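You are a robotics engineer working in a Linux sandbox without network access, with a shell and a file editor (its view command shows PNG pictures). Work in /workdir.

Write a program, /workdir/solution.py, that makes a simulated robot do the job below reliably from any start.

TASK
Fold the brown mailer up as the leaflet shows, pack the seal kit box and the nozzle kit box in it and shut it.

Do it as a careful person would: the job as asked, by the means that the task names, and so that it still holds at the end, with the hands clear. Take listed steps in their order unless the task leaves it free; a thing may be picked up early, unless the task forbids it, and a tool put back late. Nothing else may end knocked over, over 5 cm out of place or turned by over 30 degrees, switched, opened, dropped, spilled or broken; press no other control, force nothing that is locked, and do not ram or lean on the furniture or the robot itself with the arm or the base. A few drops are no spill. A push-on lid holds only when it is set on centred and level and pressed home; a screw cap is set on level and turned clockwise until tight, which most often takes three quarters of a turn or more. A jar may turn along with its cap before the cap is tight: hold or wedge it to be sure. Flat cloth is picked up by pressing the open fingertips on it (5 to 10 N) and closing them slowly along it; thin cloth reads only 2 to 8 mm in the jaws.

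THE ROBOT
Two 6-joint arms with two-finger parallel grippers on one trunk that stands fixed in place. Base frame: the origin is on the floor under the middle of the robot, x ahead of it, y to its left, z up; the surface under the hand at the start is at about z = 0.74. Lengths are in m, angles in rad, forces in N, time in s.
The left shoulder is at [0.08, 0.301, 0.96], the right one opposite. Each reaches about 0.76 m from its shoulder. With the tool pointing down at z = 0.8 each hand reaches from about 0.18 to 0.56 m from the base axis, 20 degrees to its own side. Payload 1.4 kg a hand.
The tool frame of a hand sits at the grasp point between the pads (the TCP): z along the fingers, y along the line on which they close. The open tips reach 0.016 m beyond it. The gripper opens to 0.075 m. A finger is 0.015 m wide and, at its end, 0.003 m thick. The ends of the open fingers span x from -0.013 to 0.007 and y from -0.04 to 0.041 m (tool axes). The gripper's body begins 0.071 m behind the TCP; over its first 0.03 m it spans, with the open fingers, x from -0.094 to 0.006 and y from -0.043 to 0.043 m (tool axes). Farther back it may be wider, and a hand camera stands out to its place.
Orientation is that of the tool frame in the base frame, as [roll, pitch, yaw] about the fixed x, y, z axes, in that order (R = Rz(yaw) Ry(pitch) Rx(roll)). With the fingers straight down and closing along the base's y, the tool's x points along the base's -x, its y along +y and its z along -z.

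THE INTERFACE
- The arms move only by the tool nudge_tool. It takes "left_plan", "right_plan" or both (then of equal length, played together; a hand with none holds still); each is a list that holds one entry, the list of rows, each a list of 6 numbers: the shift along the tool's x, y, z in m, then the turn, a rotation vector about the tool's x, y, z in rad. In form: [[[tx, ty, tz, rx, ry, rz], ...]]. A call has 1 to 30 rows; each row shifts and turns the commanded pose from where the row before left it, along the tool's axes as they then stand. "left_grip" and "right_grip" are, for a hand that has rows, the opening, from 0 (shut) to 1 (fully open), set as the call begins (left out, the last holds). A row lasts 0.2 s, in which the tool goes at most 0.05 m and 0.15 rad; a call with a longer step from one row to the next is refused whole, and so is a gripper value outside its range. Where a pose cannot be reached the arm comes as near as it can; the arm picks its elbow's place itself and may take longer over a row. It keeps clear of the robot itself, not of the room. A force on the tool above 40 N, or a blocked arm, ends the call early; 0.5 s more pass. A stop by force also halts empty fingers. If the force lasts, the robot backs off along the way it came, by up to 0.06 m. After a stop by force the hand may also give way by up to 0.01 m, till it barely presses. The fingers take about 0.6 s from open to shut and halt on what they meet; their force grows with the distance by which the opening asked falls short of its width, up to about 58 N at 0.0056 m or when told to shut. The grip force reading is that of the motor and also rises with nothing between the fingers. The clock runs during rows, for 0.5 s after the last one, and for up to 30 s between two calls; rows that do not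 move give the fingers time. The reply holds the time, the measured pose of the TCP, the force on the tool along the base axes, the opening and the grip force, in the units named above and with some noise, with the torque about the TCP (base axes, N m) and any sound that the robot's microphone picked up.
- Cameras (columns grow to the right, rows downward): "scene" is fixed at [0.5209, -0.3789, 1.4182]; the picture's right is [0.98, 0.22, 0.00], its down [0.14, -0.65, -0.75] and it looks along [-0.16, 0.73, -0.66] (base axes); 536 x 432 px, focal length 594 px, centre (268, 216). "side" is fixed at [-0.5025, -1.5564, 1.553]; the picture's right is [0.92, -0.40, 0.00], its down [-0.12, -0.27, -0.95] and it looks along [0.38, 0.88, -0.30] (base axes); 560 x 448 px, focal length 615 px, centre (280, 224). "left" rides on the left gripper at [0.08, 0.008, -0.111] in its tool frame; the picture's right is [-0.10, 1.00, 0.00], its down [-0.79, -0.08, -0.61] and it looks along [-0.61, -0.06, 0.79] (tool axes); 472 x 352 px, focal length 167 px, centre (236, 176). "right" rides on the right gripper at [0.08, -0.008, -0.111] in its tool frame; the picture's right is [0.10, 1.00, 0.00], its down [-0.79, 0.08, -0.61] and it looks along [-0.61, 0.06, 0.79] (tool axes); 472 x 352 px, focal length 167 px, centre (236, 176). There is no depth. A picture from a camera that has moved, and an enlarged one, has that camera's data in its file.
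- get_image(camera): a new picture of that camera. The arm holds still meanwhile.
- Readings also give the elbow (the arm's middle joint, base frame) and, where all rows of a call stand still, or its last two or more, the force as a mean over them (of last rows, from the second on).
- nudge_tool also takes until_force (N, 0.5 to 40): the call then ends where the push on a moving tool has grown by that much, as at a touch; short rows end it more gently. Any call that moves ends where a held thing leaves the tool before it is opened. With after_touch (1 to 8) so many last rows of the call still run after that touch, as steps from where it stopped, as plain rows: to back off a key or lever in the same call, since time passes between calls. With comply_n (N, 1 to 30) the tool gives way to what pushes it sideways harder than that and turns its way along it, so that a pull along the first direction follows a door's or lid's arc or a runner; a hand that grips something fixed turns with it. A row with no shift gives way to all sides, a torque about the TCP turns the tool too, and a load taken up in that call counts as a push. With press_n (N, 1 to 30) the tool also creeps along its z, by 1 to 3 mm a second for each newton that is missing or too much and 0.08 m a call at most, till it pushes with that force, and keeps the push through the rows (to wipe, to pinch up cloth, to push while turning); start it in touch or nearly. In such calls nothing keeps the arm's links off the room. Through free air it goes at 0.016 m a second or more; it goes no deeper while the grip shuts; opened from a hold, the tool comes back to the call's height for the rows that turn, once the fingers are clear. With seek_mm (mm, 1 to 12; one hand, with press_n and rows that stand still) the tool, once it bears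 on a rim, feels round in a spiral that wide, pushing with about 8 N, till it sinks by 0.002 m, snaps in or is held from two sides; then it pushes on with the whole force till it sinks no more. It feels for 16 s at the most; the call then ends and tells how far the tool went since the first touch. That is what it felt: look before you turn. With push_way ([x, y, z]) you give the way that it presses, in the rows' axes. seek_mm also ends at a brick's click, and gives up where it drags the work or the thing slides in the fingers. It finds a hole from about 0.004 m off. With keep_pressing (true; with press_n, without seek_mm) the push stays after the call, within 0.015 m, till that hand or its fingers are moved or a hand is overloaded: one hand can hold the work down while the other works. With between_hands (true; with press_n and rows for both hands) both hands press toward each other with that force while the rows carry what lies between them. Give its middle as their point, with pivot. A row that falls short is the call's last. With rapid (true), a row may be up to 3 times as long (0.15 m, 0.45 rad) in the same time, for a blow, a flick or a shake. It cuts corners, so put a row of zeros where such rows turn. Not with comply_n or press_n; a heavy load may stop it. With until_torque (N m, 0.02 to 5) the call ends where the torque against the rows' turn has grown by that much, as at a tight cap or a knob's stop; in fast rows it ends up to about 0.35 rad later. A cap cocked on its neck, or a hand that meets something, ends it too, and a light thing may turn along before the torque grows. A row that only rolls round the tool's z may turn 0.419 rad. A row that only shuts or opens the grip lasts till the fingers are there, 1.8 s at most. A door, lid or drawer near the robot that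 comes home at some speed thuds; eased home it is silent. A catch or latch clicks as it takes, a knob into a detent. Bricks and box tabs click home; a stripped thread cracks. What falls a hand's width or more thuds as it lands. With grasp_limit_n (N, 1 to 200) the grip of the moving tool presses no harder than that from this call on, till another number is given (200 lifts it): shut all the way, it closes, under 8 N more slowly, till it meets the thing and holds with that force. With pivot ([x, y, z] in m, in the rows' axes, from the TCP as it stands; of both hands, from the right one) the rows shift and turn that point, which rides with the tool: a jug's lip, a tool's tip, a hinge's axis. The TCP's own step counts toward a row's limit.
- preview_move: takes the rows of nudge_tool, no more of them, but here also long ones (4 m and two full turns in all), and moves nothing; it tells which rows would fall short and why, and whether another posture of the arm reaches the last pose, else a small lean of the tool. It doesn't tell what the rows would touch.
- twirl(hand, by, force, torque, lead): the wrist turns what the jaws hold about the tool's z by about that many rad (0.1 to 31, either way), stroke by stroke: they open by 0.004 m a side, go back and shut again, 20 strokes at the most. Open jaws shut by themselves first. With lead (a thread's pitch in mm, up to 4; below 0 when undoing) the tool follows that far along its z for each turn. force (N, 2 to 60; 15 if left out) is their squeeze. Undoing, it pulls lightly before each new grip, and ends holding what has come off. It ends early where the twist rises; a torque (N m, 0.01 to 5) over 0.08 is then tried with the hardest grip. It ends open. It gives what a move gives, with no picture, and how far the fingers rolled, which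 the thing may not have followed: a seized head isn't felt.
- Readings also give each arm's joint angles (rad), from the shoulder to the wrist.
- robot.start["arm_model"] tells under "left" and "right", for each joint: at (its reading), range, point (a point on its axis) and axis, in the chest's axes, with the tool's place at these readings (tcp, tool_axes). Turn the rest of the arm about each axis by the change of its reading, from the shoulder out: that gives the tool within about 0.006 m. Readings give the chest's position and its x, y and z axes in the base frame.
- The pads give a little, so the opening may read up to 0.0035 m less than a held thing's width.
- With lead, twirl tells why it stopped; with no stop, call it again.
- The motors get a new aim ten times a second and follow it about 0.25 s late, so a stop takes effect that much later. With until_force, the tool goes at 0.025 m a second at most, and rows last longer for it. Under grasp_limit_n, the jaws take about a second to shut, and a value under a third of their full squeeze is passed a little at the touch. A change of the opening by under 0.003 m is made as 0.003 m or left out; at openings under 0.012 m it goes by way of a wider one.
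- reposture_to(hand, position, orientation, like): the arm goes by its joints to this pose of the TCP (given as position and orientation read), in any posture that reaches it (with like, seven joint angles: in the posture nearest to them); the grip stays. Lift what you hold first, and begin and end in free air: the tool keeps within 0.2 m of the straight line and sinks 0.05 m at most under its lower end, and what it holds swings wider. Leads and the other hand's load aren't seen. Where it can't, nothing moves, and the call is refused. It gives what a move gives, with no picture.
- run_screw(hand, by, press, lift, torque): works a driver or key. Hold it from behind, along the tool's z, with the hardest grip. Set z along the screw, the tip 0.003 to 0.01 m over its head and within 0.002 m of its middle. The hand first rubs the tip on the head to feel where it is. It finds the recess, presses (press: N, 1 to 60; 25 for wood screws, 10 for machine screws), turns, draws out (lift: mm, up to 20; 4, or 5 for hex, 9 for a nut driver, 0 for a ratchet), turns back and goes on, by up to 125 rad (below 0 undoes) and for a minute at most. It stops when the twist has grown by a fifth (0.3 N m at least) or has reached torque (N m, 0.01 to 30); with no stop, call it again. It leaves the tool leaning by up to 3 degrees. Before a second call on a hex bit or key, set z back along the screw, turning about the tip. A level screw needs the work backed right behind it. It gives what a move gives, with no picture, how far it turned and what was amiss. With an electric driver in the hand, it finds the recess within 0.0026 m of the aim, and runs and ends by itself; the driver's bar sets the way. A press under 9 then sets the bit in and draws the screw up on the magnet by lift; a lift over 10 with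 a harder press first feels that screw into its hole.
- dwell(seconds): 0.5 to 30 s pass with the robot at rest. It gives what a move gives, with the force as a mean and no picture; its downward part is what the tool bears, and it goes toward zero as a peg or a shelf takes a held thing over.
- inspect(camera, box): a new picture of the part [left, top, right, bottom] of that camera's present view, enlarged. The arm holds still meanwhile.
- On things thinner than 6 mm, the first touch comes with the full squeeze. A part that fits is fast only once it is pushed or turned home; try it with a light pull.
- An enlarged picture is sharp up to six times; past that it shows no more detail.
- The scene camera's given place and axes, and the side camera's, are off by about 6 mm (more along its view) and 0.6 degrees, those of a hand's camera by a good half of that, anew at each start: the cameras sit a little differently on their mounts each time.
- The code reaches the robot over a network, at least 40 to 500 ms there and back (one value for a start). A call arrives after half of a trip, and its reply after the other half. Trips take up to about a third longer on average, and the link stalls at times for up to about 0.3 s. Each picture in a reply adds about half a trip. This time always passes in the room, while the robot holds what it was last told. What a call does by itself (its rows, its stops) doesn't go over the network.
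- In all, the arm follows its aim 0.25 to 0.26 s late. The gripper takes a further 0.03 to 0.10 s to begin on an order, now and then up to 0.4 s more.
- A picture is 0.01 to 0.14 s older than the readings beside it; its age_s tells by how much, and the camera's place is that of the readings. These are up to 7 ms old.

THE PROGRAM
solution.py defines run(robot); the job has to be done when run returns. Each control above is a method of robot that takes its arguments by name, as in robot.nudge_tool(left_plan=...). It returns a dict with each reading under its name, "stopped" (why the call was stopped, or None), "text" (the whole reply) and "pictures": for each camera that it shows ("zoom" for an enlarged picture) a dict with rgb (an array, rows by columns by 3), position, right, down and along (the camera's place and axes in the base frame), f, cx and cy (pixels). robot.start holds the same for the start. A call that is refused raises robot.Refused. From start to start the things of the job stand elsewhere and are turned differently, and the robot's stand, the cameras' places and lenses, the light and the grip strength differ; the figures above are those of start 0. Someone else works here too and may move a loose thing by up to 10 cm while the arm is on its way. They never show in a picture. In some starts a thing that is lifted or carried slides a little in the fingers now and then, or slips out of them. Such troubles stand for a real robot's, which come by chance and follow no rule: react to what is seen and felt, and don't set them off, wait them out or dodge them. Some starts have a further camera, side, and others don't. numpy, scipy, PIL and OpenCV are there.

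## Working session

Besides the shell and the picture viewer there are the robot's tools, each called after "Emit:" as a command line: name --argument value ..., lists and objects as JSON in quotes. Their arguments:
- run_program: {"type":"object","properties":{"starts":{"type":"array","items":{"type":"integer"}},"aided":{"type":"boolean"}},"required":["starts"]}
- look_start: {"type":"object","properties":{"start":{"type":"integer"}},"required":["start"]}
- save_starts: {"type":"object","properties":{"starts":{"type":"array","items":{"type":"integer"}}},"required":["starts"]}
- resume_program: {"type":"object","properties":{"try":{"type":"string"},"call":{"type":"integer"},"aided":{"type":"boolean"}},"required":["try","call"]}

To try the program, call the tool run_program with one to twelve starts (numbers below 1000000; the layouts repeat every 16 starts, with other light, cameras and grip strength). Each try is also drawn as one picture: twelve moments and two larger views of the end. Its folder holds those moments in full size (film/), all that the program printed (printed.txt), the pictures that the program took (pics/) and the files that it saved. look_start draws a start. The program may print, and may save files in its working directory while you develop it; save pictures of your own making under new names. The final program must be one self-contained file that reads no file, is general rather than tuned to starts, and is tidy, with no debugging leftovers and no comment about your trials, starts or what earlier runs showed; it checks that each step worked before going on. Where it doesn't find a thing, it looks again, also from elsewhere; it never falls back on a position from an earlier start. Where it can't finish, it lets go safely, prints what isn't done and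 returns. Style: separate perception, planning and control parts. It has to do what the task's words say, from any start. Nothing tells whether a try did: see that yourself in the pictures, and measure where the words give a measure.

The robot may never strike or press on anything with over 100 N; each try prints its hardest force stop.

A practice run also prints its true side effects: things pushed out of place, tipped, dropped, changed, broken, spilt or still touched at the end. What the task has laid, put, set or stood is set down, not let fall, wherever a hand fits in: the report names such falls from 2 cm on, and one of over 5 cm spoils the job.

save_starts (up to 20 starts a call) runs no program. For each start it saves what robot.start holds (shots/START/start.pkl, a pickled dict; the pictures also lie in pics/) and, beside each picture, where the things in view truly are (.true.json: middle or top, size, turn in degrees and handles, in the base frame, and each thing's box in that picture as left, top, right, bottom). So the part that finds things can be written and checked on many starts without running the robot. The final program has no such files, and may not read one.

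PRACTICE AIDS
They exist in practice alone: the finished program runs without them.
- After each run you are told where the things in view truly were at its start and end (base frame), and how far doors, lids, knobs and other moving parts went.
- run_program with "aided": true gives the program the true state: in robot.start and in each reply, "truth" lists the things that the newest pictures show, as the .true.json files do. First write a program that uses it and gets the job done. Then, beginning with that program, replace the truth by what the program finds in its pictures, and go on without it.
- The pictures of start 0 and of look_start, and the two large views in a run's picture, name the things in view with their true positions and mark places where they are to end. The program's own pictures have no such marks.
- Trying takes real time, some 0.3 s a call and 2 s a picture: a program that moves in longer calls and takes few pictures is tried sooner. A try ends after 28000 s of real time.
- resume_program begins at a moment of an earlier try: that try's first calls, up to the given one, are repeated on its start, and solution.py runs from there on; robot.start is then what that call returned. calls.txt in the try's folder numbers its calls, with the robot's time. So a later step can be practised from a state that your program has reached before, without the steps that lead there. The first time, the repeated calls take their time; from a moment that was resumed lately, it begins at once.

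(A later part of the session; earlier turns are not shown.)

```bash
cd /workdir; cat p/g_strokes.py | tail -c +29001; cat dev/harness.py dev/all.py
```

```text
====================================================
# Planning: where the mailer lies for each stage of the work
# ======================================================================================

PLACES = on_table(*grid(range(260, 521, 20), range(-280, 381, 20), range(-180, 180, 10)))


def has_handle(scene):
    return scene.angles["front"] > 45


def open_places(scene):
    """The places to which the mailer may be moved as it is."""
    x, y = grid(*[range(-200, 201, 20)] * 2)
    return PLACES if has_handle(scene) else pose(np.c_[x, y, 0 * x]) @ scene.mailer


def crowding(places, states, ground, arriving=True):
    """How tight these places are for the card in these shapes: 0 with room to spare, over 1 where it does not fit."""
    points = np.vstack([card_points(state) for state in states])
    points = points[np.unique(np.floor(points / 16), axis=0, return_index=True)[1]]
    low, high = points[points[:, 2] < 45], points[points[:, 2] >= 45]
    low = low[np.unique(np.floor(low[:, :2] / 16), axis=0, return_index=True)[1]]
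    pressed, lacks = low[(np.abs(low[:, 0]) < TOP_X) & (low[:, 1] > -HALF_DEPTH) & (low[:, 2] < 2)], []
    for some in np.array_split(places, len(places) // 1000 + 1):
        lying, raised = apply(some, low), apply(some, np.vstack([high, 45 * Z]))
        lacks.append(np.max([arriving * (45 - ground.at(ground.room, lying).min(1)) / 30,
                             arriving * (-5 - ground.at(ground.support, lying).min(1)) / 60,
                             (25 - ground.at(ground.support, apply(some, pressed)).min(1)) / (25 if arriving else 45),
                             (15 - ground.clearance(raised)) / 15, (20 - above_trunk(raised)) / 20], 0))
    return np.maximum(np.concatenate(lacks), 0)


def carry_length(a, b):
    distance, angle = apart(a, b)
    return np.hypot(distance, 3 * angle)


def slide(start, goal, count):
    """Evenly spaced places on the straight way between places on the table."""
    t = np.linspace(0, 1, count)
    x, y = (start[..., k, 3, None] + t * (goal - start)[..., k, 3, None] for k in (0, 1))
    return on_table(x, y, yaw_of(start)[..., None] + t * wrap(yaw_of(goal) - yaw_of(start))[..., None])


def find_slide(scene, goal):
    """Places along a way on which the mailer can be slid to a goal, straight or with one bend; None if there is none."""
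    start, shape, bends = scene.mailer, [scene.angles], open_places(scene)
    bends = bends[np.argsort(carry_length(start, bends) + carry_length(bends, goal))[:3000]]
    bends = np.concatenate([slide(start, goal, 3)[1:2], bends[crowding(bends, shape, scene.ground) < 1][::6]])
    ways = np.concatenate([slide(start, bends, 8), slide(bends, goal, 8)[:, 1:]], 1)
    tightest = crowding(ways.reshape(-1, 4, 4), shape, scene.ground).reshape(len(ways), -1)
    worst, least = tightest.max(1), tightest[0, [0, -1]].max()
    cost = (carry_length(start, bends) + carry_length(bends, goal)) / 150 + 3 * np.maximum(worst, max(least, .4)) ** 2
    cost[1:] += .3
    return ways[cost.argmin()] if worst[cost.argmin()] <= max(1.15, least + .2) else None


def in_turn(steps, angles):
    """The steps, each planned for the shape that those before it leave."""
    planned = []
    for step in steps:
        planned.append(replace(step, angles=angles))
        angles = {**angles, **planned[-1].outcome()}
    return planned


def find_place(steps, scene, stay=True):
    """The best place within the mailer's reach at which all of these planned steps can be made, if there is one."""
    places = np.concatenate([scene.mailer[None], open_places(scene)])
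    states = [state for step in steps for state in step.options[0].states[1::2]]
    tight = np.r_[crowding(places[:1], states, scene.ground, False), crowding(places[1:], states, scene.ground)]
    base = np.where(tight < 1, 2 * tight ** 2 + 1.5 + carry_length(scene.mailer, places) / 200, np.inf)
    base[0] = min(2 * tight[0] ** 2, 2) if stay and tight[0] < 1.5 else np.inf
    rough = base.copy()
    for step in sorted(steps, key=lambda step: len(step.options[0])):
        alive = np.flatnonzero(np.isfinite(rough))
        rough[alive] += step.rate(places[alive], scene) if len(alive) else 0
    best, least, bar, order, shunned = None, np.inf, np.inf, list(steps), np.zeros(len(places))
    for count in range(60):
        number = (rough + shunned).argmin()
        if rough[number] + shunned[number] >= bar or count > 20 and best is not None:
            break
        cost, there = base[number], replace(scene, mailer=places[number])
        for step in list(order):
            choice = step.choose(there)
            cost += choice.cost if choice else np.inf
            if cost >= least:
                order.sort(key=lambda other: other is not step)
                break
        if cost < least and (number == 0 or find_slide(scene, places[number]) is not None):
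            best, least, bar = places[number], cost, (cost + rough[number]) / 2
        shunned += np.exp(-(carry_length(places[number], places) / 45) ** 2)
        shunned[number] = np.inf
    log('   places', (tight < 1).sum(), np.isfinite(rough).sum(), 'tried', count, 'rough', rough.min(), 'best', least, order[0].name)  #D
    return best


# ---------------- development harness ----------------
import pickle,base64,zlib,time,traceback
np.set_printoptions(precision=1,suppress=True,linewidth=200,legacy='1.25')
LOG=open('log.txt','w')
def log(*a): print(*[round(float(x),2) if isinstance(x,(float,np.floating)) else x for x in a],file=LOG,flush=True)
TNAME={'front wall':'front','back wall':'back','lid':'lid','tuck flap':'tuck'}
for _s in SIDES: TNAME.update({f'{_s} front ear':f'{_s} front ear',f'{_s} back ear':f'{_s} back ear',f'{_s} outer wall':f'{_s} outer',f'{_s} wall top':f'{_s} top',f'{_s} inner wall':f'{_s} inner',f'{_s} lid wing':f'{_s} wing'})
def short(n): return ''.join(w[0] for w in n.split()) if ' ' in n else n
def xyw(M): return np.r_[place_of(M)[:2],yaw_of(M)]
class Dev:
    T=np.eye(4); n=0; k=0; things={}; tilt=0; cams={}; truth=[]; aided=False; watch=(); step=None; passed=0; looks=0; angles={}; dry=False; t0=time.time(); use_truth=True; stop=99
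_call=Arms.call
def call(self,name,**kw):
    r=_call(self,name,**kw); Dev.n+=1
    if r['pictures'] if 'pictures' in r else False: Dev.truth=Dev.truth+r.get('truth',[])
    extra=[l for l in r['text'].split('\n') if not l.startswith(('time','left_','right_','chest','stops so')) and 'joints allow' not in l]
    if extra and name in('nudge_tool','dwell'): log('   !',Dev.n,' | '.join(extra)[:200])
    return r
Arms.call=call
def absorb(truth,scene):
    pts={};M=None
    for t in truth:
        n=t['name']
        if n=='brown mailer': M=t
        elif n[13:] in TNAME: p=TNAME[n[13:]]; scene.angles[p]=t['now']; pts[p]=np.array(t['pivot'])*1000
        elif 'mailer' not in n and 'centre' in t: Dev.things[n if 'kit' in n else n+str(np.round(t['centre'][:2],2))]=t
    Dev.seen=set(pts)
    if M is None: return
    def known(p): return p=='floor' or p in pts and known(PANELS[p].parent)
    pts=[(p,v) for p,v in pts.items() if known(p) and 'ear' not in p and 'wing' not in p]
    P=panel_poses(scene.angles); Dev.tilt=M['tilt']
    A=np.array([[0,0,0]]+[apply(P[p],PANELS[p].pivot) for p,_ in pts]); B=np.array([np.array(M['centre'])*1000]+[b for _,b in pts])
    x=least_squares(lambda x:np.r_[(apply(on_table(*x),A)-B)[:,:2].ravel(),wrap(x[2]-M['yaw'])],[*B[0,:2],M['yaw']],loss='soft_l1').x
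    scene.mailer=Dev.T@on_table(*x)
def complete(job,want):
    sc=job.scene; tried=set()
    for _ in range(4):
        s=true_scene(sc); missing=[p for p in want if p not in Dev.seen|tried]
        if not missing: break
        tried.add(missing[0]); job.eyes.view('scene',apply(s.mailer,card_points(s.angles,missing[:1]).mean(0)[None]))
def true_kit(n):
    t=Dev.things[n]; return Dev.T@on_table(*np.array(t['centre'][:2])*1000,t['yaw'])
def true_scene(scene):
    s=Scene(scene.mailer,dict(scene.angles),None); absorb(Dev.truth,s); return s
def changes(s,since):
    D=inverse(since.mailer)@s.mailer
    return f'dM={xyw(D)} '+(f'tilt={Dev.tilt} ' if Dev.tilt>1 else '')+' '.join(f'{short(k)}={v:.0f}' for k,v in s.angles.items() if abs(v-Dev.angles.get(k,0))>1.9)
_view=Eyes.view
def view(self,name,points=None,spread=None):
    v=_view(self,name,points,spread); v.name=name; return v
Eyes.view=view
_init=View.__init__
def vinit(self,picture,*a): _init(self,picture,*a); self.picture={k:picture[k] for k in('rgb','f','cx','cy')}
View.__init__=vinit
def dump(views,**kw):
    pickle.dump(dict(views=[({**v.picture,'rgb':cv2.imencode('.png',v.picture['rgb'])[1]},v.camera,v.spread,v.name) for v in views],**kw),open(f'look{Dev.looks:02d}.pkl','wb')); Dev.looks+=1
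def see(self,step,made):
    if Dev.dry: return
    Dev.truth=[]; sc=self.scene
    views=[self.eyes.view(n,sc.points()) for n in('scene',)+HANDS]
    complete(self,[p for p in CREASES[:4]+[p for p in CREASES[4:] if p==getattr(step,'flap',0) or p.startswith(str(getattr(step,'side','x'))) and 'wing' not in p] if p not in('lid','tuck') or sc.angles[p]>3 or sc.angles['back']>5]+(['left wing','right wing'] if 'lid' in step.name else []))
    s=true_scene(sc); kits={k.name:k.place for k in self.kits}
    dump(views,step=step.name,made=made,before=step.angles,outcome=step.outcome(),mailer=sc.mailer,angles=dict(sc.angles),true=(s.mailer,s.angles),seen=Dev.seen,kits=kits,true_kits={k.name:true_kit(k.name) for k in self.kits if k.name in Dev.things})
    log(f'   look{Dev.looks-1} [{Dev.n}] t={time.time()-Dev.t0:.0f}',changes(s,sc),'unseen',*[short(p) for p in CREASES if p not in Dev.seen and (sc.angles[p]>3)]); Dev.angles=dict(s.angles)
    sc.mailer,sc.angles=s.mailer,s.angles
    for k in self.kits:
        if k.name in Dev.things:
            e=xyw(inverse(k.place)@true_kit(k.name))
            if np.abs(e[:2]).max()>3: log('   ',k.name,'off',e,Dev.things[k.name]['centre'])
            k.place=true_kit(k.name)
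Job.see=see
def snap(self,lab,cams=('scene',),c=None,half=None):
    Dev.truth=[]; P=card_points(self.scene.angles); c=(P.min(0)+P.max(0))/2 if c is None else c; half=half or np.ptp(P,axis=0).max()*.6
    for cam in cams:
        if cam in HANDS: r=self.arms.call('get_image',camera=cam); im=r['pictures'][cam]['rgb']
        else:
            T,f,W,H=Dev.cams[cam]; d=apply(inverse(T)@self.scene.mailer,vec(*c)); u=vec(W,H)/2+f*d[:2]/d[2]; hw=f*half/d[2]
            r=self.arms.call('inspect',camera=cam,box=[int(max(0,u[0]-hw)),int(max(0,u[1]-hw*.8)),int(min(W,u[0]+hw)),int(min(H,u[1]+hw*.8))]); im=r['pictures']['zoom']['rgb']
        im=cv2.resize(im,(480,384),interpolation=cv2.INTER_AREA); cv2.putText(im,f'{Dev.n} {lab}',(4,18),0,.6,(255,255,0),2)
        cv2.imwrite(f's{Dev.k:03d}.png',im[...,::-1]); Dev.k+=1
def note(self,lab):
    if Dev.dry: return
    a=self.arms; Mi=inverse(self.scene.mailer); out=''
    if lab=='trouble' or any(w in Dev.step for w in Dev.watch):
        snap(self,lab,('side',) if 'side' in Dev.cams and Dev.side else ('scene',)); out=changes(true_scene(self.scene),self.scene) if Dev.aided else ''
    log(f'   [{Dev.n}]',lab,*[f"{h[0].upper()} err{Mi[:3,:3]@place_of(a.tool(h)-a.last[h].tool)} w{a.opening(h):.1f}" for h in HANDS if max(apart(a.last[h].tool,self.lookouts[h][1]))>3],out)
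Dev.side=True
Hands.note=note
_attempt=Job.attempt
def attempt(self,step,choice): Dev.step=step.name; return _attempt(self,step,choice)
Job.attempt=attempt
class Stop(Exception): pass
def passed(self,step):
    Dev.passed+=1; save(self,f'{Dev.passed:02d}')
    if Dev.passed>=Dev.stop: raise Stop()
Job.passed=passed
def save(self,name):
    a=self.arms; sc=self.scene
    pickle.dump(dict(dev={k:getattr(Dev,k) for k in('n','things','cams','T','passed','angles','aided','looks')},aim=a.aim,last={h:w.__dict__ for h,w in a.last.items()},models={h:m.__dict__ for h,m in a.models.items()},grips=a.grips,
        mailer=sc.mailer,angles=sc.angles,w={h:a.opening(h) for h in HANDS},ground=(sc.bare.heights.astype('f4'),sc.bare.table),
        kits=[(k.place,k in sc.kits) for k in self.kits],cam=self.eyes.scene_camera,lookouts=self.hands.lookouts,
        lenses={n:{**{k:p[k] for k in('f','cx','cy')},'rgb':p['rgb'].shape[:2]} for n,p in self.eyes.lenses.items()}),open(name+'.st','wb'))
    log('   saved',name,'call',Dev.n)
def restore(robot,d):
    a=Arms.__new__(Arms); a.robot,a.reading,a.clicks,a.grips=robot,robot.start,0,d['grips']
    for k,v in d['dev'].items(): setattr(Dev,k,v)
    a.aim=d['aim']; a.last={h:Way(**w) for h,w in d['last'].items()}; a.models={}
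    for h,m in d['models'].items(): a.models[h]=ArmModel(h,None); a.models[h].__dict__.update(m)
    j=Job.__new__(Job); j.arms=a; j.eyes=Eyes.__new__(Eyes); j.eyes.arms,j.eyes.scene_camera=a,d['cam']
    j.eyes.lenses={n:{**p,'rgb':np.zeros(p['rgb'],bool)} for n,p in d['lenses'].items()}
    j.kits=kit_boxes()
    for k,(p,_) in zip(j.kits,d['kits']): k.place=p
    j.scene=Scene(d['mailer'],d['angles'],Ground(*d['ground']),[k for k,(_,out) in zip(j.kits,d['kits']) if out])
    j.hands=Hands(a,j.eyes,j.scene); j.hands.lookouts=d['lookouts']
    if 'left_position' not in a.reading: a.wait(.5)
    return j
def setup(robot):
    if STATE: return restore(robot,pickle.loads(zlib.decompress(base64.b64decode(STATE))))
    j=Job(robot); t=time.time(); Dev.aided='truth' in robot.start
    Dev.cams={k:(picture_pose(p),p['f'],p['rgb'].shape[1],p['rgb'].shape[0]) for k,p in robot.start['pictures'].items() if k not in HANDS}
    j.survey(); log('survey took',time.time()-t,'sim',j.arms.reading['time'])
    if Dev.aided:
        s=Scene(None,{},None); absorb(robot.start['truth'],s); first=s.mailer; absorb(Dev.truth[-60:],s); log('moved',xyw(s.mailer)-xyw(first))
        Dev.T=j.scene.mailer@inverse(s.mailer); log('frame',xyw(j.scene.mailer)-xyw(s.mailer))
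        for k in j.kits:
            if k.name in Dev.things: e=xyw(inverse(true_kit(k.name))@k.place); log(k.name,'error',e[:2],wrap(e[2],180))
    save(j,'00')
    return j
def whole(j):
    skip=Dev.passed
    for stage in stages(j.kits):
        if skip<len(stage): j.work(stage[skip:])
        skip=max(skip-len(stage),0)
    log('FINISHED')
def run(robot):
    j=None
    try: j=setup(robot); main(j)
    except Stop: log('stopped')
    except Exception as e: log('ABORT',traceback.format_exc()[-900:] if not isinstance(e,Trouble) else e)
    log('took',time.time()-Dev.t0)
def main(j):
    Dev.watch=("drawing","packing","shutting"); whole(j)
```

```bash
cd /workdir; cat p/h_control.py p/i_hands.py
```

```text
# ======================================================================================
# Control
# ======================================================================================

@dataclass
class Way:
    """A true pose for a hand in the base frame, with the force that its point `at` is to exert there and a moment (N mm)."""
    tool: np.ndarray
    force: np.ndarray = field(default_factory=lambda: np.zeros(3))
    at: np.ndarray = field(default_factory=lambda: np.zeros(3))
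    moment: np.ndarray = field(default_factory=lambda: np.zeros(3))

    def toward(self, other, t):
        return Way(blend(self.tool, other.tool, t), self.force + t * (other.force - self.force),
                   self.at + t * (other.at - self.at), self.moment + t * (other.moment - self.moment))


class Arms:
    """Moves the hands along true poses and keeps the newest readings."""
    MOST_LEAD = (90, 17)    # a command farther ahead of the hand than this counts as a blocked arm

    def __init__(self, robot):
        self.robot, self.reading, self.clicks = robot, robot.start, 0
        self.models = {hand: ArmModel(hand, inverse(self.read(hand)) @ picture_pose(robot.start["pictures"][hand]))
                       for hand in HANDS}
        self.aim = {hand: self.read(hand) for hand in HANDS}
        self.last = {hand: Way(self.tool(hand)) for hand in HANDS}
        self.grips = {hand: self.opening(hand) for hand in HANDS}

    def call(self, name, **arguments):
        try:
            reply = getattr(self.robot, name)(**arguments)
        except self.robot.Refused as reason:
            raise Trouble(f"{name} was refused: {reason}") from None
        self.clicks += sum("click" in line for line in reply["text"].splitlines() if line.startswith("heard"))
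        if "left_position" in reply:
            self.reading = reply
        return reply

    def read(self, hand):
        axes = Rotation.from_euler("xyz", self.reading[hand + "_orientation"]).as_matrix()
        return pose(np.multiply(self.reading[hand + "_position"], 1000), axes) @ pose(TCP_TO_TIP * Z)

    def joints(self, hand):
        return solve(hand, self.read(hand))

    def tool(self, hand):
        return self.models[hand].tool(self.joints(hand))

    def calibrate(self, hand, sightings):
        """Fits an arm's model to these sightings, and works out anew where its hand was last sent."""
        self.models[hand].fit(sightings)
        self.last[hand] = Way(self.models[hand].tool(solve(hand, self.aim[hand])))

    def opening(self, hand):
        return self.reading[hand + "_gripper_width"] * 1000

    def points(self, hand):
        """Points on the hand where it is, and on the arm both there and where it is told to go."""
        here, told = (arm_points(arm_parts(hand, solve(hand, tool), self.opening(hand))) for tool in (self.tool(hand), self.aim[hand]))
        return here[0], np.vstack([here[1], told[1]])

    def wait(self, seconds):
        self.call("dwell", seconds=seconds)

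    def move(self, ways, step=8, swing=7, rest=0, openings=None, **options):
        """Leads each hand through its list of ways, by `step` mm and `swing` degrees a row at the most."""
        rows = {hand: [] for hand in ways}
        for number in range(max(map(len, ways.values()))):
            goals = {hand: path[min(number, len(path) - 1)] for hand, path in ways.items()}
            count = 1 + int(max(max(*np.divide(apart(self.last[hand].tool, goal.tool), (step, swing)),
                                    np.linalg.norm(goal.force - self.last[hand].force) / 5) for hand, goal in goals.items()))
            for hand, goal in goals.items():
                rows[hand] += [self.last[hand].toward(goal, (k + 1) / count) for k in range(count)]
                self.last[hand] = goal
        rows = {hand: path + path[-1:] * rest for hand, path in rows.items()}
        grips = {hand + "_grip": float(np.clip(width / FULL_OPENING, 0, 1)) for hand, width in (openings or {}).items()}
        self.grips.update(openings or {})
        done, total, stops = 0, max(map(len, rows.values())), 0
        while done < total:
            plans = {hand + "_plan": [[self.row(hand, way) for way in path[done:done + 30]]] for hand, path in rows.items()}
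            reply = self.call("nudge_tool", **plans, **(grips if done == 0 else {}), **options)
            for hand in HANDS:
                if reply["stopped"] or f"{hand} hand out of reach" in reply["text"]:
                    self.aim[hand] = self.read(hand)
            short = max(map(float, re.findall(r"short by ([0-9.]+) m", reply["text"])), default=0)
            if not reply["stopped"] and short > .012:
                self.last = {hand: Way(self.tool(hand)) for hand in HANDS}
                raise Trouble("an arm could not follow its way")
            if not reply["stopped"]:
                done += 30
            elif "left the tool" in reply["stopped"] and stops < 3:
                done, total, stops = done + int(re.search(r"row (\d+)", reply["stopped"])[1]) - 1, total + 1, stops + 1
                rows = {hand: (rows.get(hand, []) + [self.last[hand]] * total)[:total] for hand in HANDS}
            else:
                self.last = {hand: Way(self.tool(hand)) for hand in HANDS}
                raise Trouble(f"a move ended early: {reply['stopped']}")

    def row(self, hand, way):
        """The next row of a plan: the step of the commanded TCP toward this way."""
        to_tcp = pose(-TCP_TO_TIP * Z)
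        q = self.models[hand].command(way.tool)
        lead = give(hand, q, way.force, way.at, way.moment)
        lead /= max(1, *np.divide(apart(forward(hand, q), forward(hand, q + lead)), self.MOST_LEAD))
        goal = forward(hand, np.clip(q + lead, JOINT_LOW + (.02, .02, .3, .02, .02, .02), JOINT_HIGH - .02))
        change = inverse(self.aim[hand] @ to_tcp) @ goal @ to_tcp
        shift, swing = place_of(change), to_rotvec(change)
        shift, swing = shift * 49 / max(np.linalg.norm(shift), 49), swing * .149 / max(np.linalg.norm(swing), .149)
        self.aim[hand] = self.aim[hand] @ to_tcp @ pose(shift, from_rotvec(swing)) @ inverse(to_tcp)
        return [*(shift / 1000).tolist(), *swing.tolist()]

    def grip(self, hand, opening, force=200, rest=3):
        self.move({hand: [self.last[hand]]}, rest=rest, openings={hand: opening}, grasp_limit_n=force)

    def travel(self, hand, goal, opening, scene, load=None):
        """Takes a hand through free air to a pose. Its opening changes on the way, unless it carries a load."""
        def router(width):
            return Router(hand, width, scene, self.points(OTHER[hand]), load)

        def withdraw(width):
            corners = router(width).way_out(solve(hand, self.last[hand].tool))
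            if len(corners) > 1:
                self.move({hand: [Way(forward(hand, q)) for q in corners[1:]]}, step=12)

        q = solve(hand, self.last[hand].tool)
        if joint_margin(q) < .06:
            self.move({hand: [Way(forward(hand, np.clip(q, JOINT_LOW + (.07, .07, .6, .07, .07, .07), JOINT_HIGH - .07)))]})
        withdraw(self.opening(hand))
        if not load and abs(opening - self.opening(hand)) > 3:
            withdraw(max(opening, self.opening(hand)))
            self.grip(hand, opening, rest=2)
        through, arrive = router(opening).route(solve(hand, self.last[hand].tool), solve(hand, goal))
        self.move({hand: thin_out(list(through), 25, 7)}, step=25)
        if len(arrive) > 1:
            self.move({hand: [Way(tool) for tool in arrive[1:]]}, step=10)


def thin_out(tools, step, swing):
    """Ways through just as many of the poses as keep them within a row of each other."""
    kept = [tools[0]]
    for before, tool in zip(tools, tools[1:]):
        if max(np.divide(apart(kept[-1], tool), (step, swing))) >= 1 and kept[-1] is not before:
            kept.append(before)
    return [Way(tool) for tool in kept + [tools[-1]]]


def picture_pose(picture):
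    u, _, v = np.linalg.svd(np.c_[picture["right"], picture["down"], picture["along"]])
    return pose(np.multiply(picture["position"], 1000), u @ v)


class Eyes:
    """Takes pictures, and knows where the cameras truly are."""

    def __init__(self, arms):
        self.arms, self.lenses = arms, arms.robot.start["pictures"]
        self.scene_camera = picture_pose(self.lenses["scene"])

    def camera(self, name):
        return self.arms.models[name].camera(self.arms.joints(name)) if name in HANDS else self.scene_camera

    def facing(self, points):
        """The cameras that have most of these points in their picture."""
        local = apply(inverse(self.scene_camera), points)
        lens = self.lenses["scene"]
        shares = {"scene": (np.abs(local[:, :2] / local[:, 2:]) * lens["f"] < (lens["cx"], lens["cy"])).all(1).mean()}
        shares.update({hand: in_sight(self.camera(hand), points, self.arms.opening(hand)) for hand in HANDS})
        return [name for name, share in shares.items() if share > .5]

    def view(self, name, points=None, spread=None):
        """A camera's picture, enlarged round these points if they fill little of it."""
        lens, box = self.lenses[name], None
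        if points is not None:
            size, local = vec(*lens["rgb"].shape[1::-1]), apply(inverse(self.camera(name)), points)
            pixels = np.clip((lens["cx"], lens["cy"]) + lens["f"] * local[:, :2] / np.maximum(local[:, 2:], 1), 0, size)
            half = size * max((np.ptp(pixels, axis=0) / size).max() / 2 + 30 * lens["f"] / np.abs(local[:, 2]).mean() / size[1], .09)
            if half[0] < .42 * size[0]:
                middle = np.clip((pixels.min(0) + pixels.max(0)) / 2, half, size - half)
                box = np.rint(np.r_[middle - half, middle + half]).astype(int).tolist()
        if box:
            picture = self.arms.call("inspect", camera=name, box=box)["pictures"]["zoom"]
        else:
            picture = self.arms.call("get_image", camera=name)["pictures"][name]
        return View(picture, self.camera(name), spread or ((1, .2) if name in HANDS else (.3, .02)))


class Hands:
    """Makes the strokes that have been planned. Each begins with the hand at its first station."""
    SETTING_TIME = 10       # a crease that is held bent for so long springs back less

    def __init__(self, arms, eyes, scene):
        self.arms, self.eyes, self.scene = arms, eyes, scene
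        self.lookouts = {}

    def router(self, hand, avoid=None):
        other = self.arms.points(OTHER[hand])
        return Router(hand, FULL_OPENING, self.scene, [np.vstack(both) for both in zip(other, avoid)] if avoid else other)

    def park(self, hand, avoid=None):
        """Takes a hand out of the way, to where its camera sees the mailer. `avoid` is where the other arm is to go."""
        arms, router = self.arms, self.router(hand, avoid)
        place, tool = self.lookouts.get(hand, (None, None))
        if place is None or carry_length(place, self.scene.mailer) > 45 or router.clearance(solve(hand, tool[None]))[0] < 20:
            tool = lookout(hand, arms.models[hand].mount, router, self.scene.points(), place_of(self.eyes.scene_camera))
            self.lookouts[hand] = self.scene.mailer, tool
        if max(apart(arms.last[hand].tool, tool)) > 3:
            arms.travel(hand, tool, arms.opening(hand), self.scene)

    def park_both(self):
        for hand in sorted(HANDS, key=lambda hand: -self.arms.tool(hand)[2, 3]):
            self.park(hand)

    def clear_for(self, hand, strokes):
        """Parks the other hand clear of a stroke, and of the card as the stroke moves it."""
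        on_hand, on_arm = swept_points(strokes, hand, self.scene.mailer)
        card = np.vstack([card_points(state)[::12] for state in strokes.states])
        self.park(OTHER[hand], (np.vstack([on_hand[::3], apply(self.scene.mailer, card)]), on_arm[::3]))

    def approach(self, hand, strokes):
        self.arms.travel(hand, self.scene.mailer @ strokes.tools[0, 0], strokes.openings[0, 0], self.scene)

    @staticmethod
    def poised(hold, tool):
        """Where a holding hand comes from and goes back to."""
        return pose(10 * Z) @ tool if "at" in hold.notes else tool @ pose(-40 * Z)

    def approach_hold(self, hand, hold):
        self.arms.travel(hand, self.poised(hold, self.scene.mailer @ hold.tools[0, 0]), hold.openings[0, 0], self.scene)

    def hold(self, hand, hold, press):
        """Presses the card down with the fingertips, or takes it by the front wall."""
        arms, tool = self.arms, self.scene.mailer @ hold.tools[0, 0]
        if "at" in hold.notes:
            arms.move({hand: [Way(tool, at=hold.notes["at"][0]), Way(tool, -press * Z, hold.notes["at"][0])]}, step=5)
        else:
            arms.move({hand: [Way(tool)]})
            self.pinch(hand, "the front wall")
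            arms.move({hand: [Way(tool, -8 * Z)]})

    def release(self, hand, hold):
        arms, tool = self.arms, self.scene.mailer @ hold.tools[0, 0]
        arms.move({hand: [Way(tool)]}, rest=1)
        if "at" not in hold.notes:
            arms.grip(hand, hold.openings[0, 0])
        arms.move({hand: [Way(self.poised(hold, tool))]})

    def pinch(self, hand, what, force=40):
        self.arms.grip(hand, 0, force, rest=5)
        if self.arms.opening(hand) < .8:
            raise Trouble(f"{what} is not in the {hand} hand")

    def let_go(self):
        """Stops pressing and holding, wherever the hands are."""
        arms = self.arms
        arms.move({hand: [Way(arms.tool(hand))] for hand in HANDS}, rest=2)
        for hand in HANDS:
            if arms.grips[hand] < arms.opening(hand) - .8:
                arms.grip(hand, min(arms.opening(hand) + 18, FULL_OPENING))

    def roll(self, roll, choice, squeeze=9, press=22):
        arms, mailer, hand, notes = self.arms, self.scene.mailer, choice.hand, choice.notes

        def way(lean, opening, height=0.0, force=press, pull=0.0):
            tool, pin = roll.tool(notes, lean, opening, height)
            return Way(mailer @ tool, -force * Z - pull * mailer[:3, :3] @ PANELS[roll.flap].out, pin)

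        arms.move({hand: [way(-3.5, FULL_OPENING, 12, 0)]})
        for _ in range(6):
            flat = roll.rest < 8
            leans = (-3.5, 0, 3, 6, 10, 18, 26, 34) if flat else np.linspace(0, notes["lean"], 7)
            arms.move({hand: [way(leans[0], FULL_OPENING, force=0), way(leans[0], FULL_OPENING)]}, step=5)
            ways = [way(lean, roll.opening(lean, roll.carried(lean)) - 3, pull=3) for lean in leans]
            arms.move({hand: ways[:1]}, rest=5, openings={hand: roll.length - 15 if flat else 0}, grasp_limit_n=squeeze)
            w0 = arms.opening(hand)  #D
            arms.move({hand: ways[1:]}, swing=2.5 if flat else 4.5, rest=1)
            self.note(f'rest {roll.rest:.0f} w0 {w0:.1f} w {arms.opening(hand):.1f}')  #D
            bend = roll.carried(leans[-1]) if arms.opening(hand) > roll.length - 12.5 or not flat else 0
            if bend - leans[-1] > 40:
                arms.move({hand: [way(notes["lean"], BOARD)]}, step=10, rest=2, grasp_limit_n=2 * squeeze)
                bend = roll.END if arms.opening(hand) < 20 else bend
            if bend >= roll.END:
                arms.wait(self.SETTING_TIME)
            arms.move({hand: [way(leans[-1] * .9, FULL_OPENING, 0, press / 2)]}, step=15, rest=1, openings={hand: FULL_OPENING},
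                      grasp_limit_n=200)
            arms.move({hand: [way(leans[-1] * .6, FULL_OPENING, 0, 4), way(leans[-1] * .3, FULL_OPENING, 6, 0)]})
            if bend >= roll.END:
                return
            if not bend:
                break
            roll = roll.raised(max(roll.rest, .85 * sprung_back(bend)))
        raise Trouble(f"the {roll.flap} flap did not come up")

    def hoist(self, hoist, choice):
        arms, mailer, hand, notes = self.arms, self.scene.mailer, choice.hand, choice.notes
        ways = [Way(mailer @ hoist.tool(notes, station), mailer[:3, :3] @ hoist.force(station), (TUCK_END - TUCK_Y - hoist.DEPTH) * Z)
                for station in hoist.stations(notes["lean"])]
        arms.move({hand: ways[:1]})
        self.pinch(hand, "the tuck flap", 200)
        arms.move({hand: ways[1:hoist.FARTHEST + 1]}, step=10, swing=5, rest=2)
        self.note('farthest')  #D
        arms.wait(self.SETTING_TIME)
        arms.move({hand: ways[hoist.FARTHEST + 1:]}, step=10, swing=5, rest=1)
        self.leave(choice)

    def leave(self, choice):
        """Opens the hand and takes it to the last station."""
        self.arms.grip(choice.hand, choice.stroke.openings[0, -1])
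        self.arms.move({choice.hand: [Way(self.scene.mailer @ choice.stroke.tools[0, -1])]})

    def sweep(self, sweep, choice):
        arms, mailer, hand, notes = self.arms, self.scene.mailer, choice.hand, choice.notes

        def way(angle, gap=0.0):
            return Way(mailer @ sweep.tool(notes, angle, gap), mailer[:3, :3] @ sweep.force(notes, angle))

        arms.move({hand: [way(angle) for angle in np.linspace(sweep.angles[sweep.flap], sweep.END + sweep.BEYOND, 13)]}, step=5)
        if sweep.PRESS:
            down = unit(mailer[:3, :3] @ sweep.normal(sweep.END) - 3 * Z)
            arms.move({hand: [Way(way(sweep.END + 8).tool, sweep.PRESS * down)]}, rest=4)
            arms.move({hand: [Way(way(sweep.END).tool, .6 * sweep.PRESS * down)]})
        arms.wait(self.SETTING_TIME)
        self.note('held')  #D
        back = np.linspace(sweep.END, sprung_back(sweep.END), 4)
        arms.move({hand: [Way(way(angle).tool) for angle in back] + [Way(way(back[-1], 8).tool)]}, step=5)

    def lead(self, lead, choice):
        arms, hand, (_, grip, *way, upright, _) = self.arms, choice.hand, self.scene.mailer @ choice.stroke.tools[0]
        arms.move({hand: [Way(grip)]})
        self.pinch(hand, "the front wall")
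        for part in np.array_split(way, 2):
            arms.move({hand: [Way(tool) for tool in part]}, step=10, swing=4, rest=3)
            self.note('part')  #D
        arms.move({hand: [Way(upright, -3 * Z)]}, swing=4, rest=3)
        arms.move({hand: [Way(upright)]})
        self.leave(choice)
        self.scene.mailer = self.scene.mailer @ lead.places[-1]

    def stand(self, _, choice):
        arms, hand, (_, grip, half, upright, _) = self.arms, choice.hand, self.scene.mailer @ choice.stroke.tools[0]
        arms.move({hand: [Way(grip)]})
        self.pinch(hand, "the ear")
        arms.move({hand: [Way(tool, -4 * Z) for tool in (grip, half, upright)]}, swing=4, rest=5)
        self.note('upright')  #D
        arms.move({hand: [Way(upright)]})
        self.leave(choice)

    def wrap(self, wrap, choice):
        arms, mailer, hand, notes = self.arms, self.scene.mailer, choice.hand, choice.notes
        arms.clicks = 0
        arms.move({hand: [Way(mailer @ choice.stroke.tools[0, 1])]})
        for station in wrap.stations():
            tool, opening = wrap.tool(notes, station)
            arms.move({hand: [Way(mailer @ tool, mailer[:3, :3] @ wrap.force(station))]}, step=9, rest=int(station[1] > 140),
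                      openings={hand: opening}, grasp_limit_n=200)
            if station[1] in (55, 120, 160): self.note(str(station[1]))  #D
        arms.grip(hand, 0, 25)
        self.note('pinched')  #D
        self.scene.angles.update(wrap.state(wrap.stations()[-1]))

    def lock(self, wrap, choice):
        """With the side wall still pinched, rolls the hand inward until the tab clicks into its slot."""
        arms, mailer, hand = self.arms, self.scene.mailer, choice.hand
        self.park(OTHER[hand])
        pinch = inverse(mailer) @ arms.tool(hand)
        for angle, moment in ((0, 0), (3, 800), (6, 1400), (9, 1600), (12, 1700), (15, 1800), (18, 1900)):
            if not arms.clicks:
                twist = -SIDES[wrap.side] * moment * mailer[:3, 1]
                arms.move({hand: [Way(mailer @ wrap.rolled(pinch, angle), -10 * Z, moment=twist)]}, swing=2, rest=2)
        self.note(f'clicks {arms.clicks}')  #D
        arms.move({hand: [Way(arms.tool(hand))]}, rest=2, openings={hand: arms.opening(hand) + 14}, grasp_limit_n=200)
        arms.move({hand: [Way(arms.last[hand].tool @ pose(-85 * Z))]})

    def press(self, _, choice, force=16):
        above, *way = self.scene.mailer @ choice.stroke.tools[0]
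        arms, hand, at = self.arms, choice.hand, choice.notes["at"]
        arms.move({hand: [Way(way[0], at=at), Way(way[0], -force * Z, at)]}, step=5, rest=5)
        self.note('pressed')  #D
        arms.move({hand: [Way(way[0]), Way(above)]})

    def slide(self, choice, force=7):
        """Presses the fingertips down at the second station and draws along what they press on. Gives the shift."""
        arms, hand, at, (_, *way, away) = self.arms, choice.hand, choice.notes["at"], self.scene.mailer @ choice.stroke.tools[0]
        shift = place_of(way[-1] - way[0])
        arms.move({hand: [Way(way[0], at=at), Way(way[0], -force * Z, at)]}, step=5, rest=2)
        self.note('pressed')  #D
        arms.move({hand: [Way(tool, force * (.4 * unit(shift) - Z), at) for tool in way]}, step=8, rest=2)
        self.note('dragged')  #D
        arms.move({hand: [Way(way[-1]), Way(away)]})
        return pose(shift)

    def drag(self, drag, choice):
        drag.kit.place = self.slide(choice) @ drag.kit.place

    def shove(self, _, choice):
        self.scene.mailer = self.slide(choice) @ self.scene.mailer

    def tuck(self, tuck, choice):
        arms, mailer, hand, sag = self.arms, self.scene.mailer, choice.hand, 0.0
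        for station in tuck.stations():
            tool, opening, at = tuck.tool(choice.notes, station)
            force = -station[4] * (Z + .25 * (20 < station[0] < 80) * mailer[:3, 1])
            arms.move({hand: [Way(pose(sag * Z) @ mailer @ tool, force, at)]}, step=7, swing=5, rest=1, openings={hand: opening}, grasp_limit_n=200)
            sag = np.clip(sag + .5 * (apply(mailer @ tool, at) - apply(arms.tool(hand), at))[2], -6, 6)
            self.note(str(np.round(station[:2])))  #D
        arms.move({hand: [Way(mailer @ tool, -12 * Z, at)]})
        arms.wait(self.SETTING_TIME)
        arms.move({hand: [Way(mailer @ tool), Way(mailer @ choice.stroke.tools[0, -1])]})

    def pack(self, pack, choice):
        arms, hand, kit = self.arms, choice.hand, pack.kit
        _, grasp, over, placed, _, _ = self.scene.mailer @ choice.stroke.tools[0]
        arms.move({hand: [Way(grasp)]}, rest=1)
        arms.grip(hand, 0, 20, rest=6)
        self.note('grasped')  #D
        if abs(arms.opening(hand) - kit.size[1]) > 6:
            raise Trouble(f"the {kit.name} is not in the hand")
        arms.move({hand: [Way(pose(30 * Z) @ grasp)]}, rest=3)
        arms.travel(hand, over, kit.size[1], self.scene.without(kit), (Solid([kit.corners], 8, 2, 30), inverse(grasp) @ kit.place))
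        self.note('over')  #D
        arms.move({hand: [Way(pose(20 * Z) @ placed), Way(placed, -2 * Z)]}, step=6, rest=2)
        self.note('placed')  #D
        arms.move({hand: [Way(placed)]}, rest=3, openings={hand: choice.stroke.openings[0, 4]})
        arms.move({hand: [Way(pose(20 * Z) @ placed), Way(over)]})
        kit.place = placed @ inverse(grasp) @ kit.place
        self.scene.kits.remove(kit)

    def make(self, step, choice, check):
        """Makes a step. `check` is given the first hand to arrive, just before it touches anything."""
        hand, other = choice.hand, OTHER[choice.hand]
        strokes = {Roll: self.roll, Hoist: self.hoist, Sweep: self.sweep, Shove: self.shove, Lead: self.lead, Stand: self.stand, Wrap: self.wrap,
                   Seat: self.press, Drag: self.drag, Pack: self.pack, Tuck: self.tuck}
        if choice.hold:
            self.clear_for(other, choice.hold)
            self.approach_hold(other, choice.hold)
            check(other)
            self.hold(other, choice.hold, 14 if isinstance(step, Ear) else 18)
            self.approach(hand, choice.stroke)
        else:
            self.clear_for(hand, choice.stroke)
            self.approach(hand, choice.stroke)
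            check(hand)
        next(stroke for kind, stroke in strokes.items() if isinstance(step, kind))(step, choice)
        if choice.hold:
            self.release(other, choice.hold)
        if isinstance(step, Wrap):
            self.lock(step, choice)
        self.scene.angles.update(step.outcome())
```

```bash
cd /workdir; grep -n "^class \|^def " p/f_plan.py p/c_mailer.py p/a_base.py | cut -d: -f3- | tr '\n' ' '; echo; sed -n '/^class Scene/,/^def /p' p/f_plan.py | head -50; sed -n '/^class Step/,$p' p/f_plan.py; cat dry.py
```

```text
class Ground: def blocks(*things): class Scene: def above_trunk(points): def room_clearance(parts, ground): def arm_gap(parts, other): class Router: class Strokes: def clear_of_card(strokes): def within_reach(strokes, hand, mailer): def clear_of_room(strokes, hand, scene): def arm_clear_of_card(strokes, hand, scene): def feasible(strokes, hand, scene): def rough_cost(strokes, hand, places, ground): def swept_points(strokes, hand, mailer, until=None): def clear_of_arm(strokes, hand, mailer, other_arm): class Choice: def cheapest(choices): class Step: def in_sight(cameras, points, opening=0): def free_poses(hand, low, high, most_lean, count): def survey_poses(hand, mount, router, blank, count): def lookout(hand, mount, router, target, watcher): class Panel: def symmetric(half): def make_panels(): def panel_poses(angles): def card_points(angles, names=PANELS): class Trouble(Exception): def vec(*values): def unit(v): def sin(degrees): def cos(degrees): def wrap(degrees, period=360): def heading(degrees): def rotation(axis, rad): def turn(axis, degrees): def from_rotvec(v): def to_rotvec(p): def pose(point=(0, 0, 0), axes=np.eye(3)): def place_of(p): def inverse(p): def apply(p, points): def on_table(x, y, yaw): def yaw_of(p): def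 blend(a, b, t): def apart(a, b): def grid(*ranges): def along_edges(corners, step, closed=True): def block(low, high): def rod(start, end, radius): class Solid: 
class Scene:
    """The mailer's pose and crease angles, the kit boxes that are not yet in it, and the bare surroundings."""
    mailer: np.ndarray
    angles: dict
    bare: Ground
    kits: list = field(default_factory=list)

    @property
    def ground(self):
        return self.bare.with_blocks(blocks(*(kit.outline for kit in self.kits)))

    def points(self):
        return apply(self.mailer, card_points(self.angles))

    def without(self, kit):
        return replace(self, kits=[other for other in self.kits if other is not kit])


def above_trunk(points):
class Step:
    """One step of the job, planned for the shape that the mailer has at `angles`.

    Each kind of step gives its candidates (`strokes`), the angles that it should leave (`outcome`),
    and whether the scene shows that it is `done`.
    """
    angles: dict = field(default=None, kw_only=True)
    HELD_UNTIL = None       # the station from which on the other hand need not hold the card
    SHOWS = True            # whether pictures can tell that the step is still to be made

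    def holds(self, states):
        """Candidates for the other hand, if it has to hold the card meanwhile."""
        return None

    def outcome(self):
        return {}

    @cached_property
    def options(self):
        strokes = self.strokes()
        holds = self.holds(strokes.states)
        return clear_of_card(strokes.thinned(6000)), holds and clear_of_card(holds)

    def rate(self, places, scene):
        return np.min([rough_cost(self.options[0], hand, places, scene.ground) for hand in HANDS], 0)

    def choose(self, scene):
        """The cheapest way to make the step, if there is one."""
        (strokes, holds), choices = self.options, []
        for hand in HANDS:
            options = feasible(strokes, hand, scene)
            if holds is None or not options:
                choices += [Choice(hand, options[:1])] if options else []
                continue
            holders = feasible(holds, OTHER[hand], scene).thinned(120)
            for number in np.unique(np.geomspace(1, len(options), 12).astype(int) - 1) if holders else ():
                option = options[number:number + 1]
                if all(option.cost[0] + holders.cost[0] < choice.cost for choice in choices):
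                    swept = swept_points(option, hand, scene.mailer, self.HELD_UNTIL)
                    hold = clear_of_arm(holders, OTHER[hand], scene.mailer, swept).best(1)
                    choices += [Choice(hand, option, hold)] if hold else []
        return cheapest(choices)


# ======================================================================================
# Planning: where to look from
# ======================================================================================

def in_sight(cameras, points, opening=0):
    """The share of these points that a hand's camera sees past its own fingers."""
    local = apply(inverse(cameras), points)
    across, down = np.moveaxis(local[..., :2] / np.maximum(local[..., 2:], 1), -1, 0)
    lowest = np.select([np.abs(across) > .95, np.abs(across) < opening / 280], [.6, .35], -.14)
    return ((np.abs(across) < 1.3) & (down > -1) & (down < lowest)).mean(-1)


def free_poses(hand, low, high, most_lean, count):
    """Hand poses of all sorts within a box that the arm reaches easily."""
    random, (axes, _) = np.random.default_rng(0), attitudes(most_lean)
    tools = pose(random.uniform(low, high, (count, 3)), random.choice(axes, count))
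    return tools[joint_margin(solve(hand, tools)) > .16]


def survey_poses(hand, mount, router, blank, count):
    """Poses, as unlike each other as can be, from which a hand's camera sees much of the flat blank."""
    outline = apply(blank, OUTLINES[1:].reshape(-1, 3)[::3])
    middle = (outline.mean(0) * 2 + (380, 0, TABLE_Z)) / 3
    tools = free_poses(hand, (250, middle[1] - 230, TABLE_Z + 75), middle + (170, 230, 190), 50, 12000)
    tools = tools[np.argsort(-in_sight(tools @ mount, outline) + np.linalg.norm(place_of(tools) - middle, axis=1) / 1500)[:len(tools) // 5]]
    tools = tools[router.clearance(solve(hand, tools)) > 23]
    if len(tools) < count:
        raise Trouble(f"the {hand} hand cannot look at the blank")
    q, chosen = solve(hand, tools) * (2.5, 1.5, 1.2, 1.2, 1.2, .7), [0]
    while len(chosen) < count:
        chosen.append(np.linalg.norm(q[:, None] - q[chosen], axis=-1).min(1).argmax())
    return tools[sorted(chosen, key=lambda number: q[number, 5])]


def lookout(hand, mount, router, target, watcher):
    """A pose at its own side from which a hand's camera sees these points without hiding them from the watcher."""
    side, middle = -MIRROR[hand], (target.min(0) + target.max(0)) / 2
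    tools = free_poses(hand, (210, middle[1] + side * 440 - 110, TABLE_Z + 110), (480, middle[1] + side * 440 + 110, TABLE_Z + 240), 40, 12000)
    eyes = place_of(tools @ mount) - middle
    cost = (6 * (1 - in_sight(tools @ mount, target[::len(target) // 30 + 1])) + ((np.linalg.norm(eyes, axis=1) - 480) / 120) ** 2 +
            ((np.degrees(np.arcsin(unit(eyes)[:, 2])) - 36) / 14) ** 2 + 2 * (1 + tools[:, 2, 2]) + (solve(hand, tools)[:, 5] / 2) ** 2)
    tools, cost = tools[np.argsort(cost)[:250]], np.sort(cost)[:250]
    q, target = solve(hand, tools), target[::len(target) // 60 + 1]
    sight_lines = np.linspace(target, target + 520 * unit(watcher - target), 14).reshape(-1, 3)
    cost += np.where(router.clearance(q) > 23, 0, np.inf) + 4 * (parts_distance(arm_parts(hand, q, FULL_OPENING), sight_lines) < 12)
    if not np.isfinite(cost).any():
        raise Trouble(f"the {hand} arm has no place to wait")
    return tools[cost.argmin()]


#!/usr/bin/env python3
"""dry.py STATE [stop]: kinematic dry run of the whole job from a saved state; the card does what is planned"""
import sys,pickle,os,glob
st=os.path.abspath(sys.argv[1]); out='/tmp/dry_'+st.split('/')[-2]; os.makedirs(out,exist_ok=True); os.chdir(out)
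exec(compile(''.join(open(f).read() for f in sorted(glob.glob('/workdir/p/[a-z]_*.py')))+open('/workdir/dev/harness.py').read(),'all','exec'))
d=pickle.load(open(st,'rb'))
class Fake:
    class Refused(Exception): pass
    def __init__(s):
        s.c={h:d['aim'][h]@pose(-16*Z) for h in HANDS}; s.w={h:w/1000 for h,w in d['w'].items()}; s.start=s.rep()
    def rep(s):
        r={'stopped':None,'text':'time'}
        for h in HANDS: r.update({h+'_position':place_of(s.c[h])/1000,h+'_orientation':Rotation.from_matrix(s.c[h][:3,:3]).as_euler('xyz'),h+'_gripper_width':s.w[h]})
        return r
    def nudge_tool(s,**k):
        for h in HANDS:
            if h+'_grip' in k:
                s.w[h]=k[h+'_grip']*.075
                if k[h+'_grip']==0: s.w[h]=.045 if k.get('grasp_limit_n')==20 else .002 if k.get('grasp_limit_n')==40 or 'back wall' in Dev.step else 0
                if k.get("grasp_limit_n")==9 and s.w[h]>.04: s.w[h]=.06
            for row in k.get(h+'_plan',[[]])[0]: s.c[h]=s.c[h]@pose(np.array(row[:3])*1000,from_rotvec(row[3:]))
        return s.rep()
    def __getattr__(s,n): return lambda **k: s.rep()
give=lambda *a:np.zeros(6)
def pinch(self,hand,what,force=40): self.arms.grip(hand,3)
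Hands.pinch=pinch
Job.check=lambda *a:None
Dev.dry=True
j=restore(Fake(),d); Dev.stop=int(sys.argv[2]) if len(sys.argv)>2 else 99
try: whole(j)
except Stop: pass
except Trouble as e: log('ABORT',e)
except Exception: log('ABORT',traceback.format_exc()[-1200:])
log('calls',Dev.n,'took',time.time()-Dev.t0)
print(''.join(l for l in open('log.txt') if 'saved' not in l))
```

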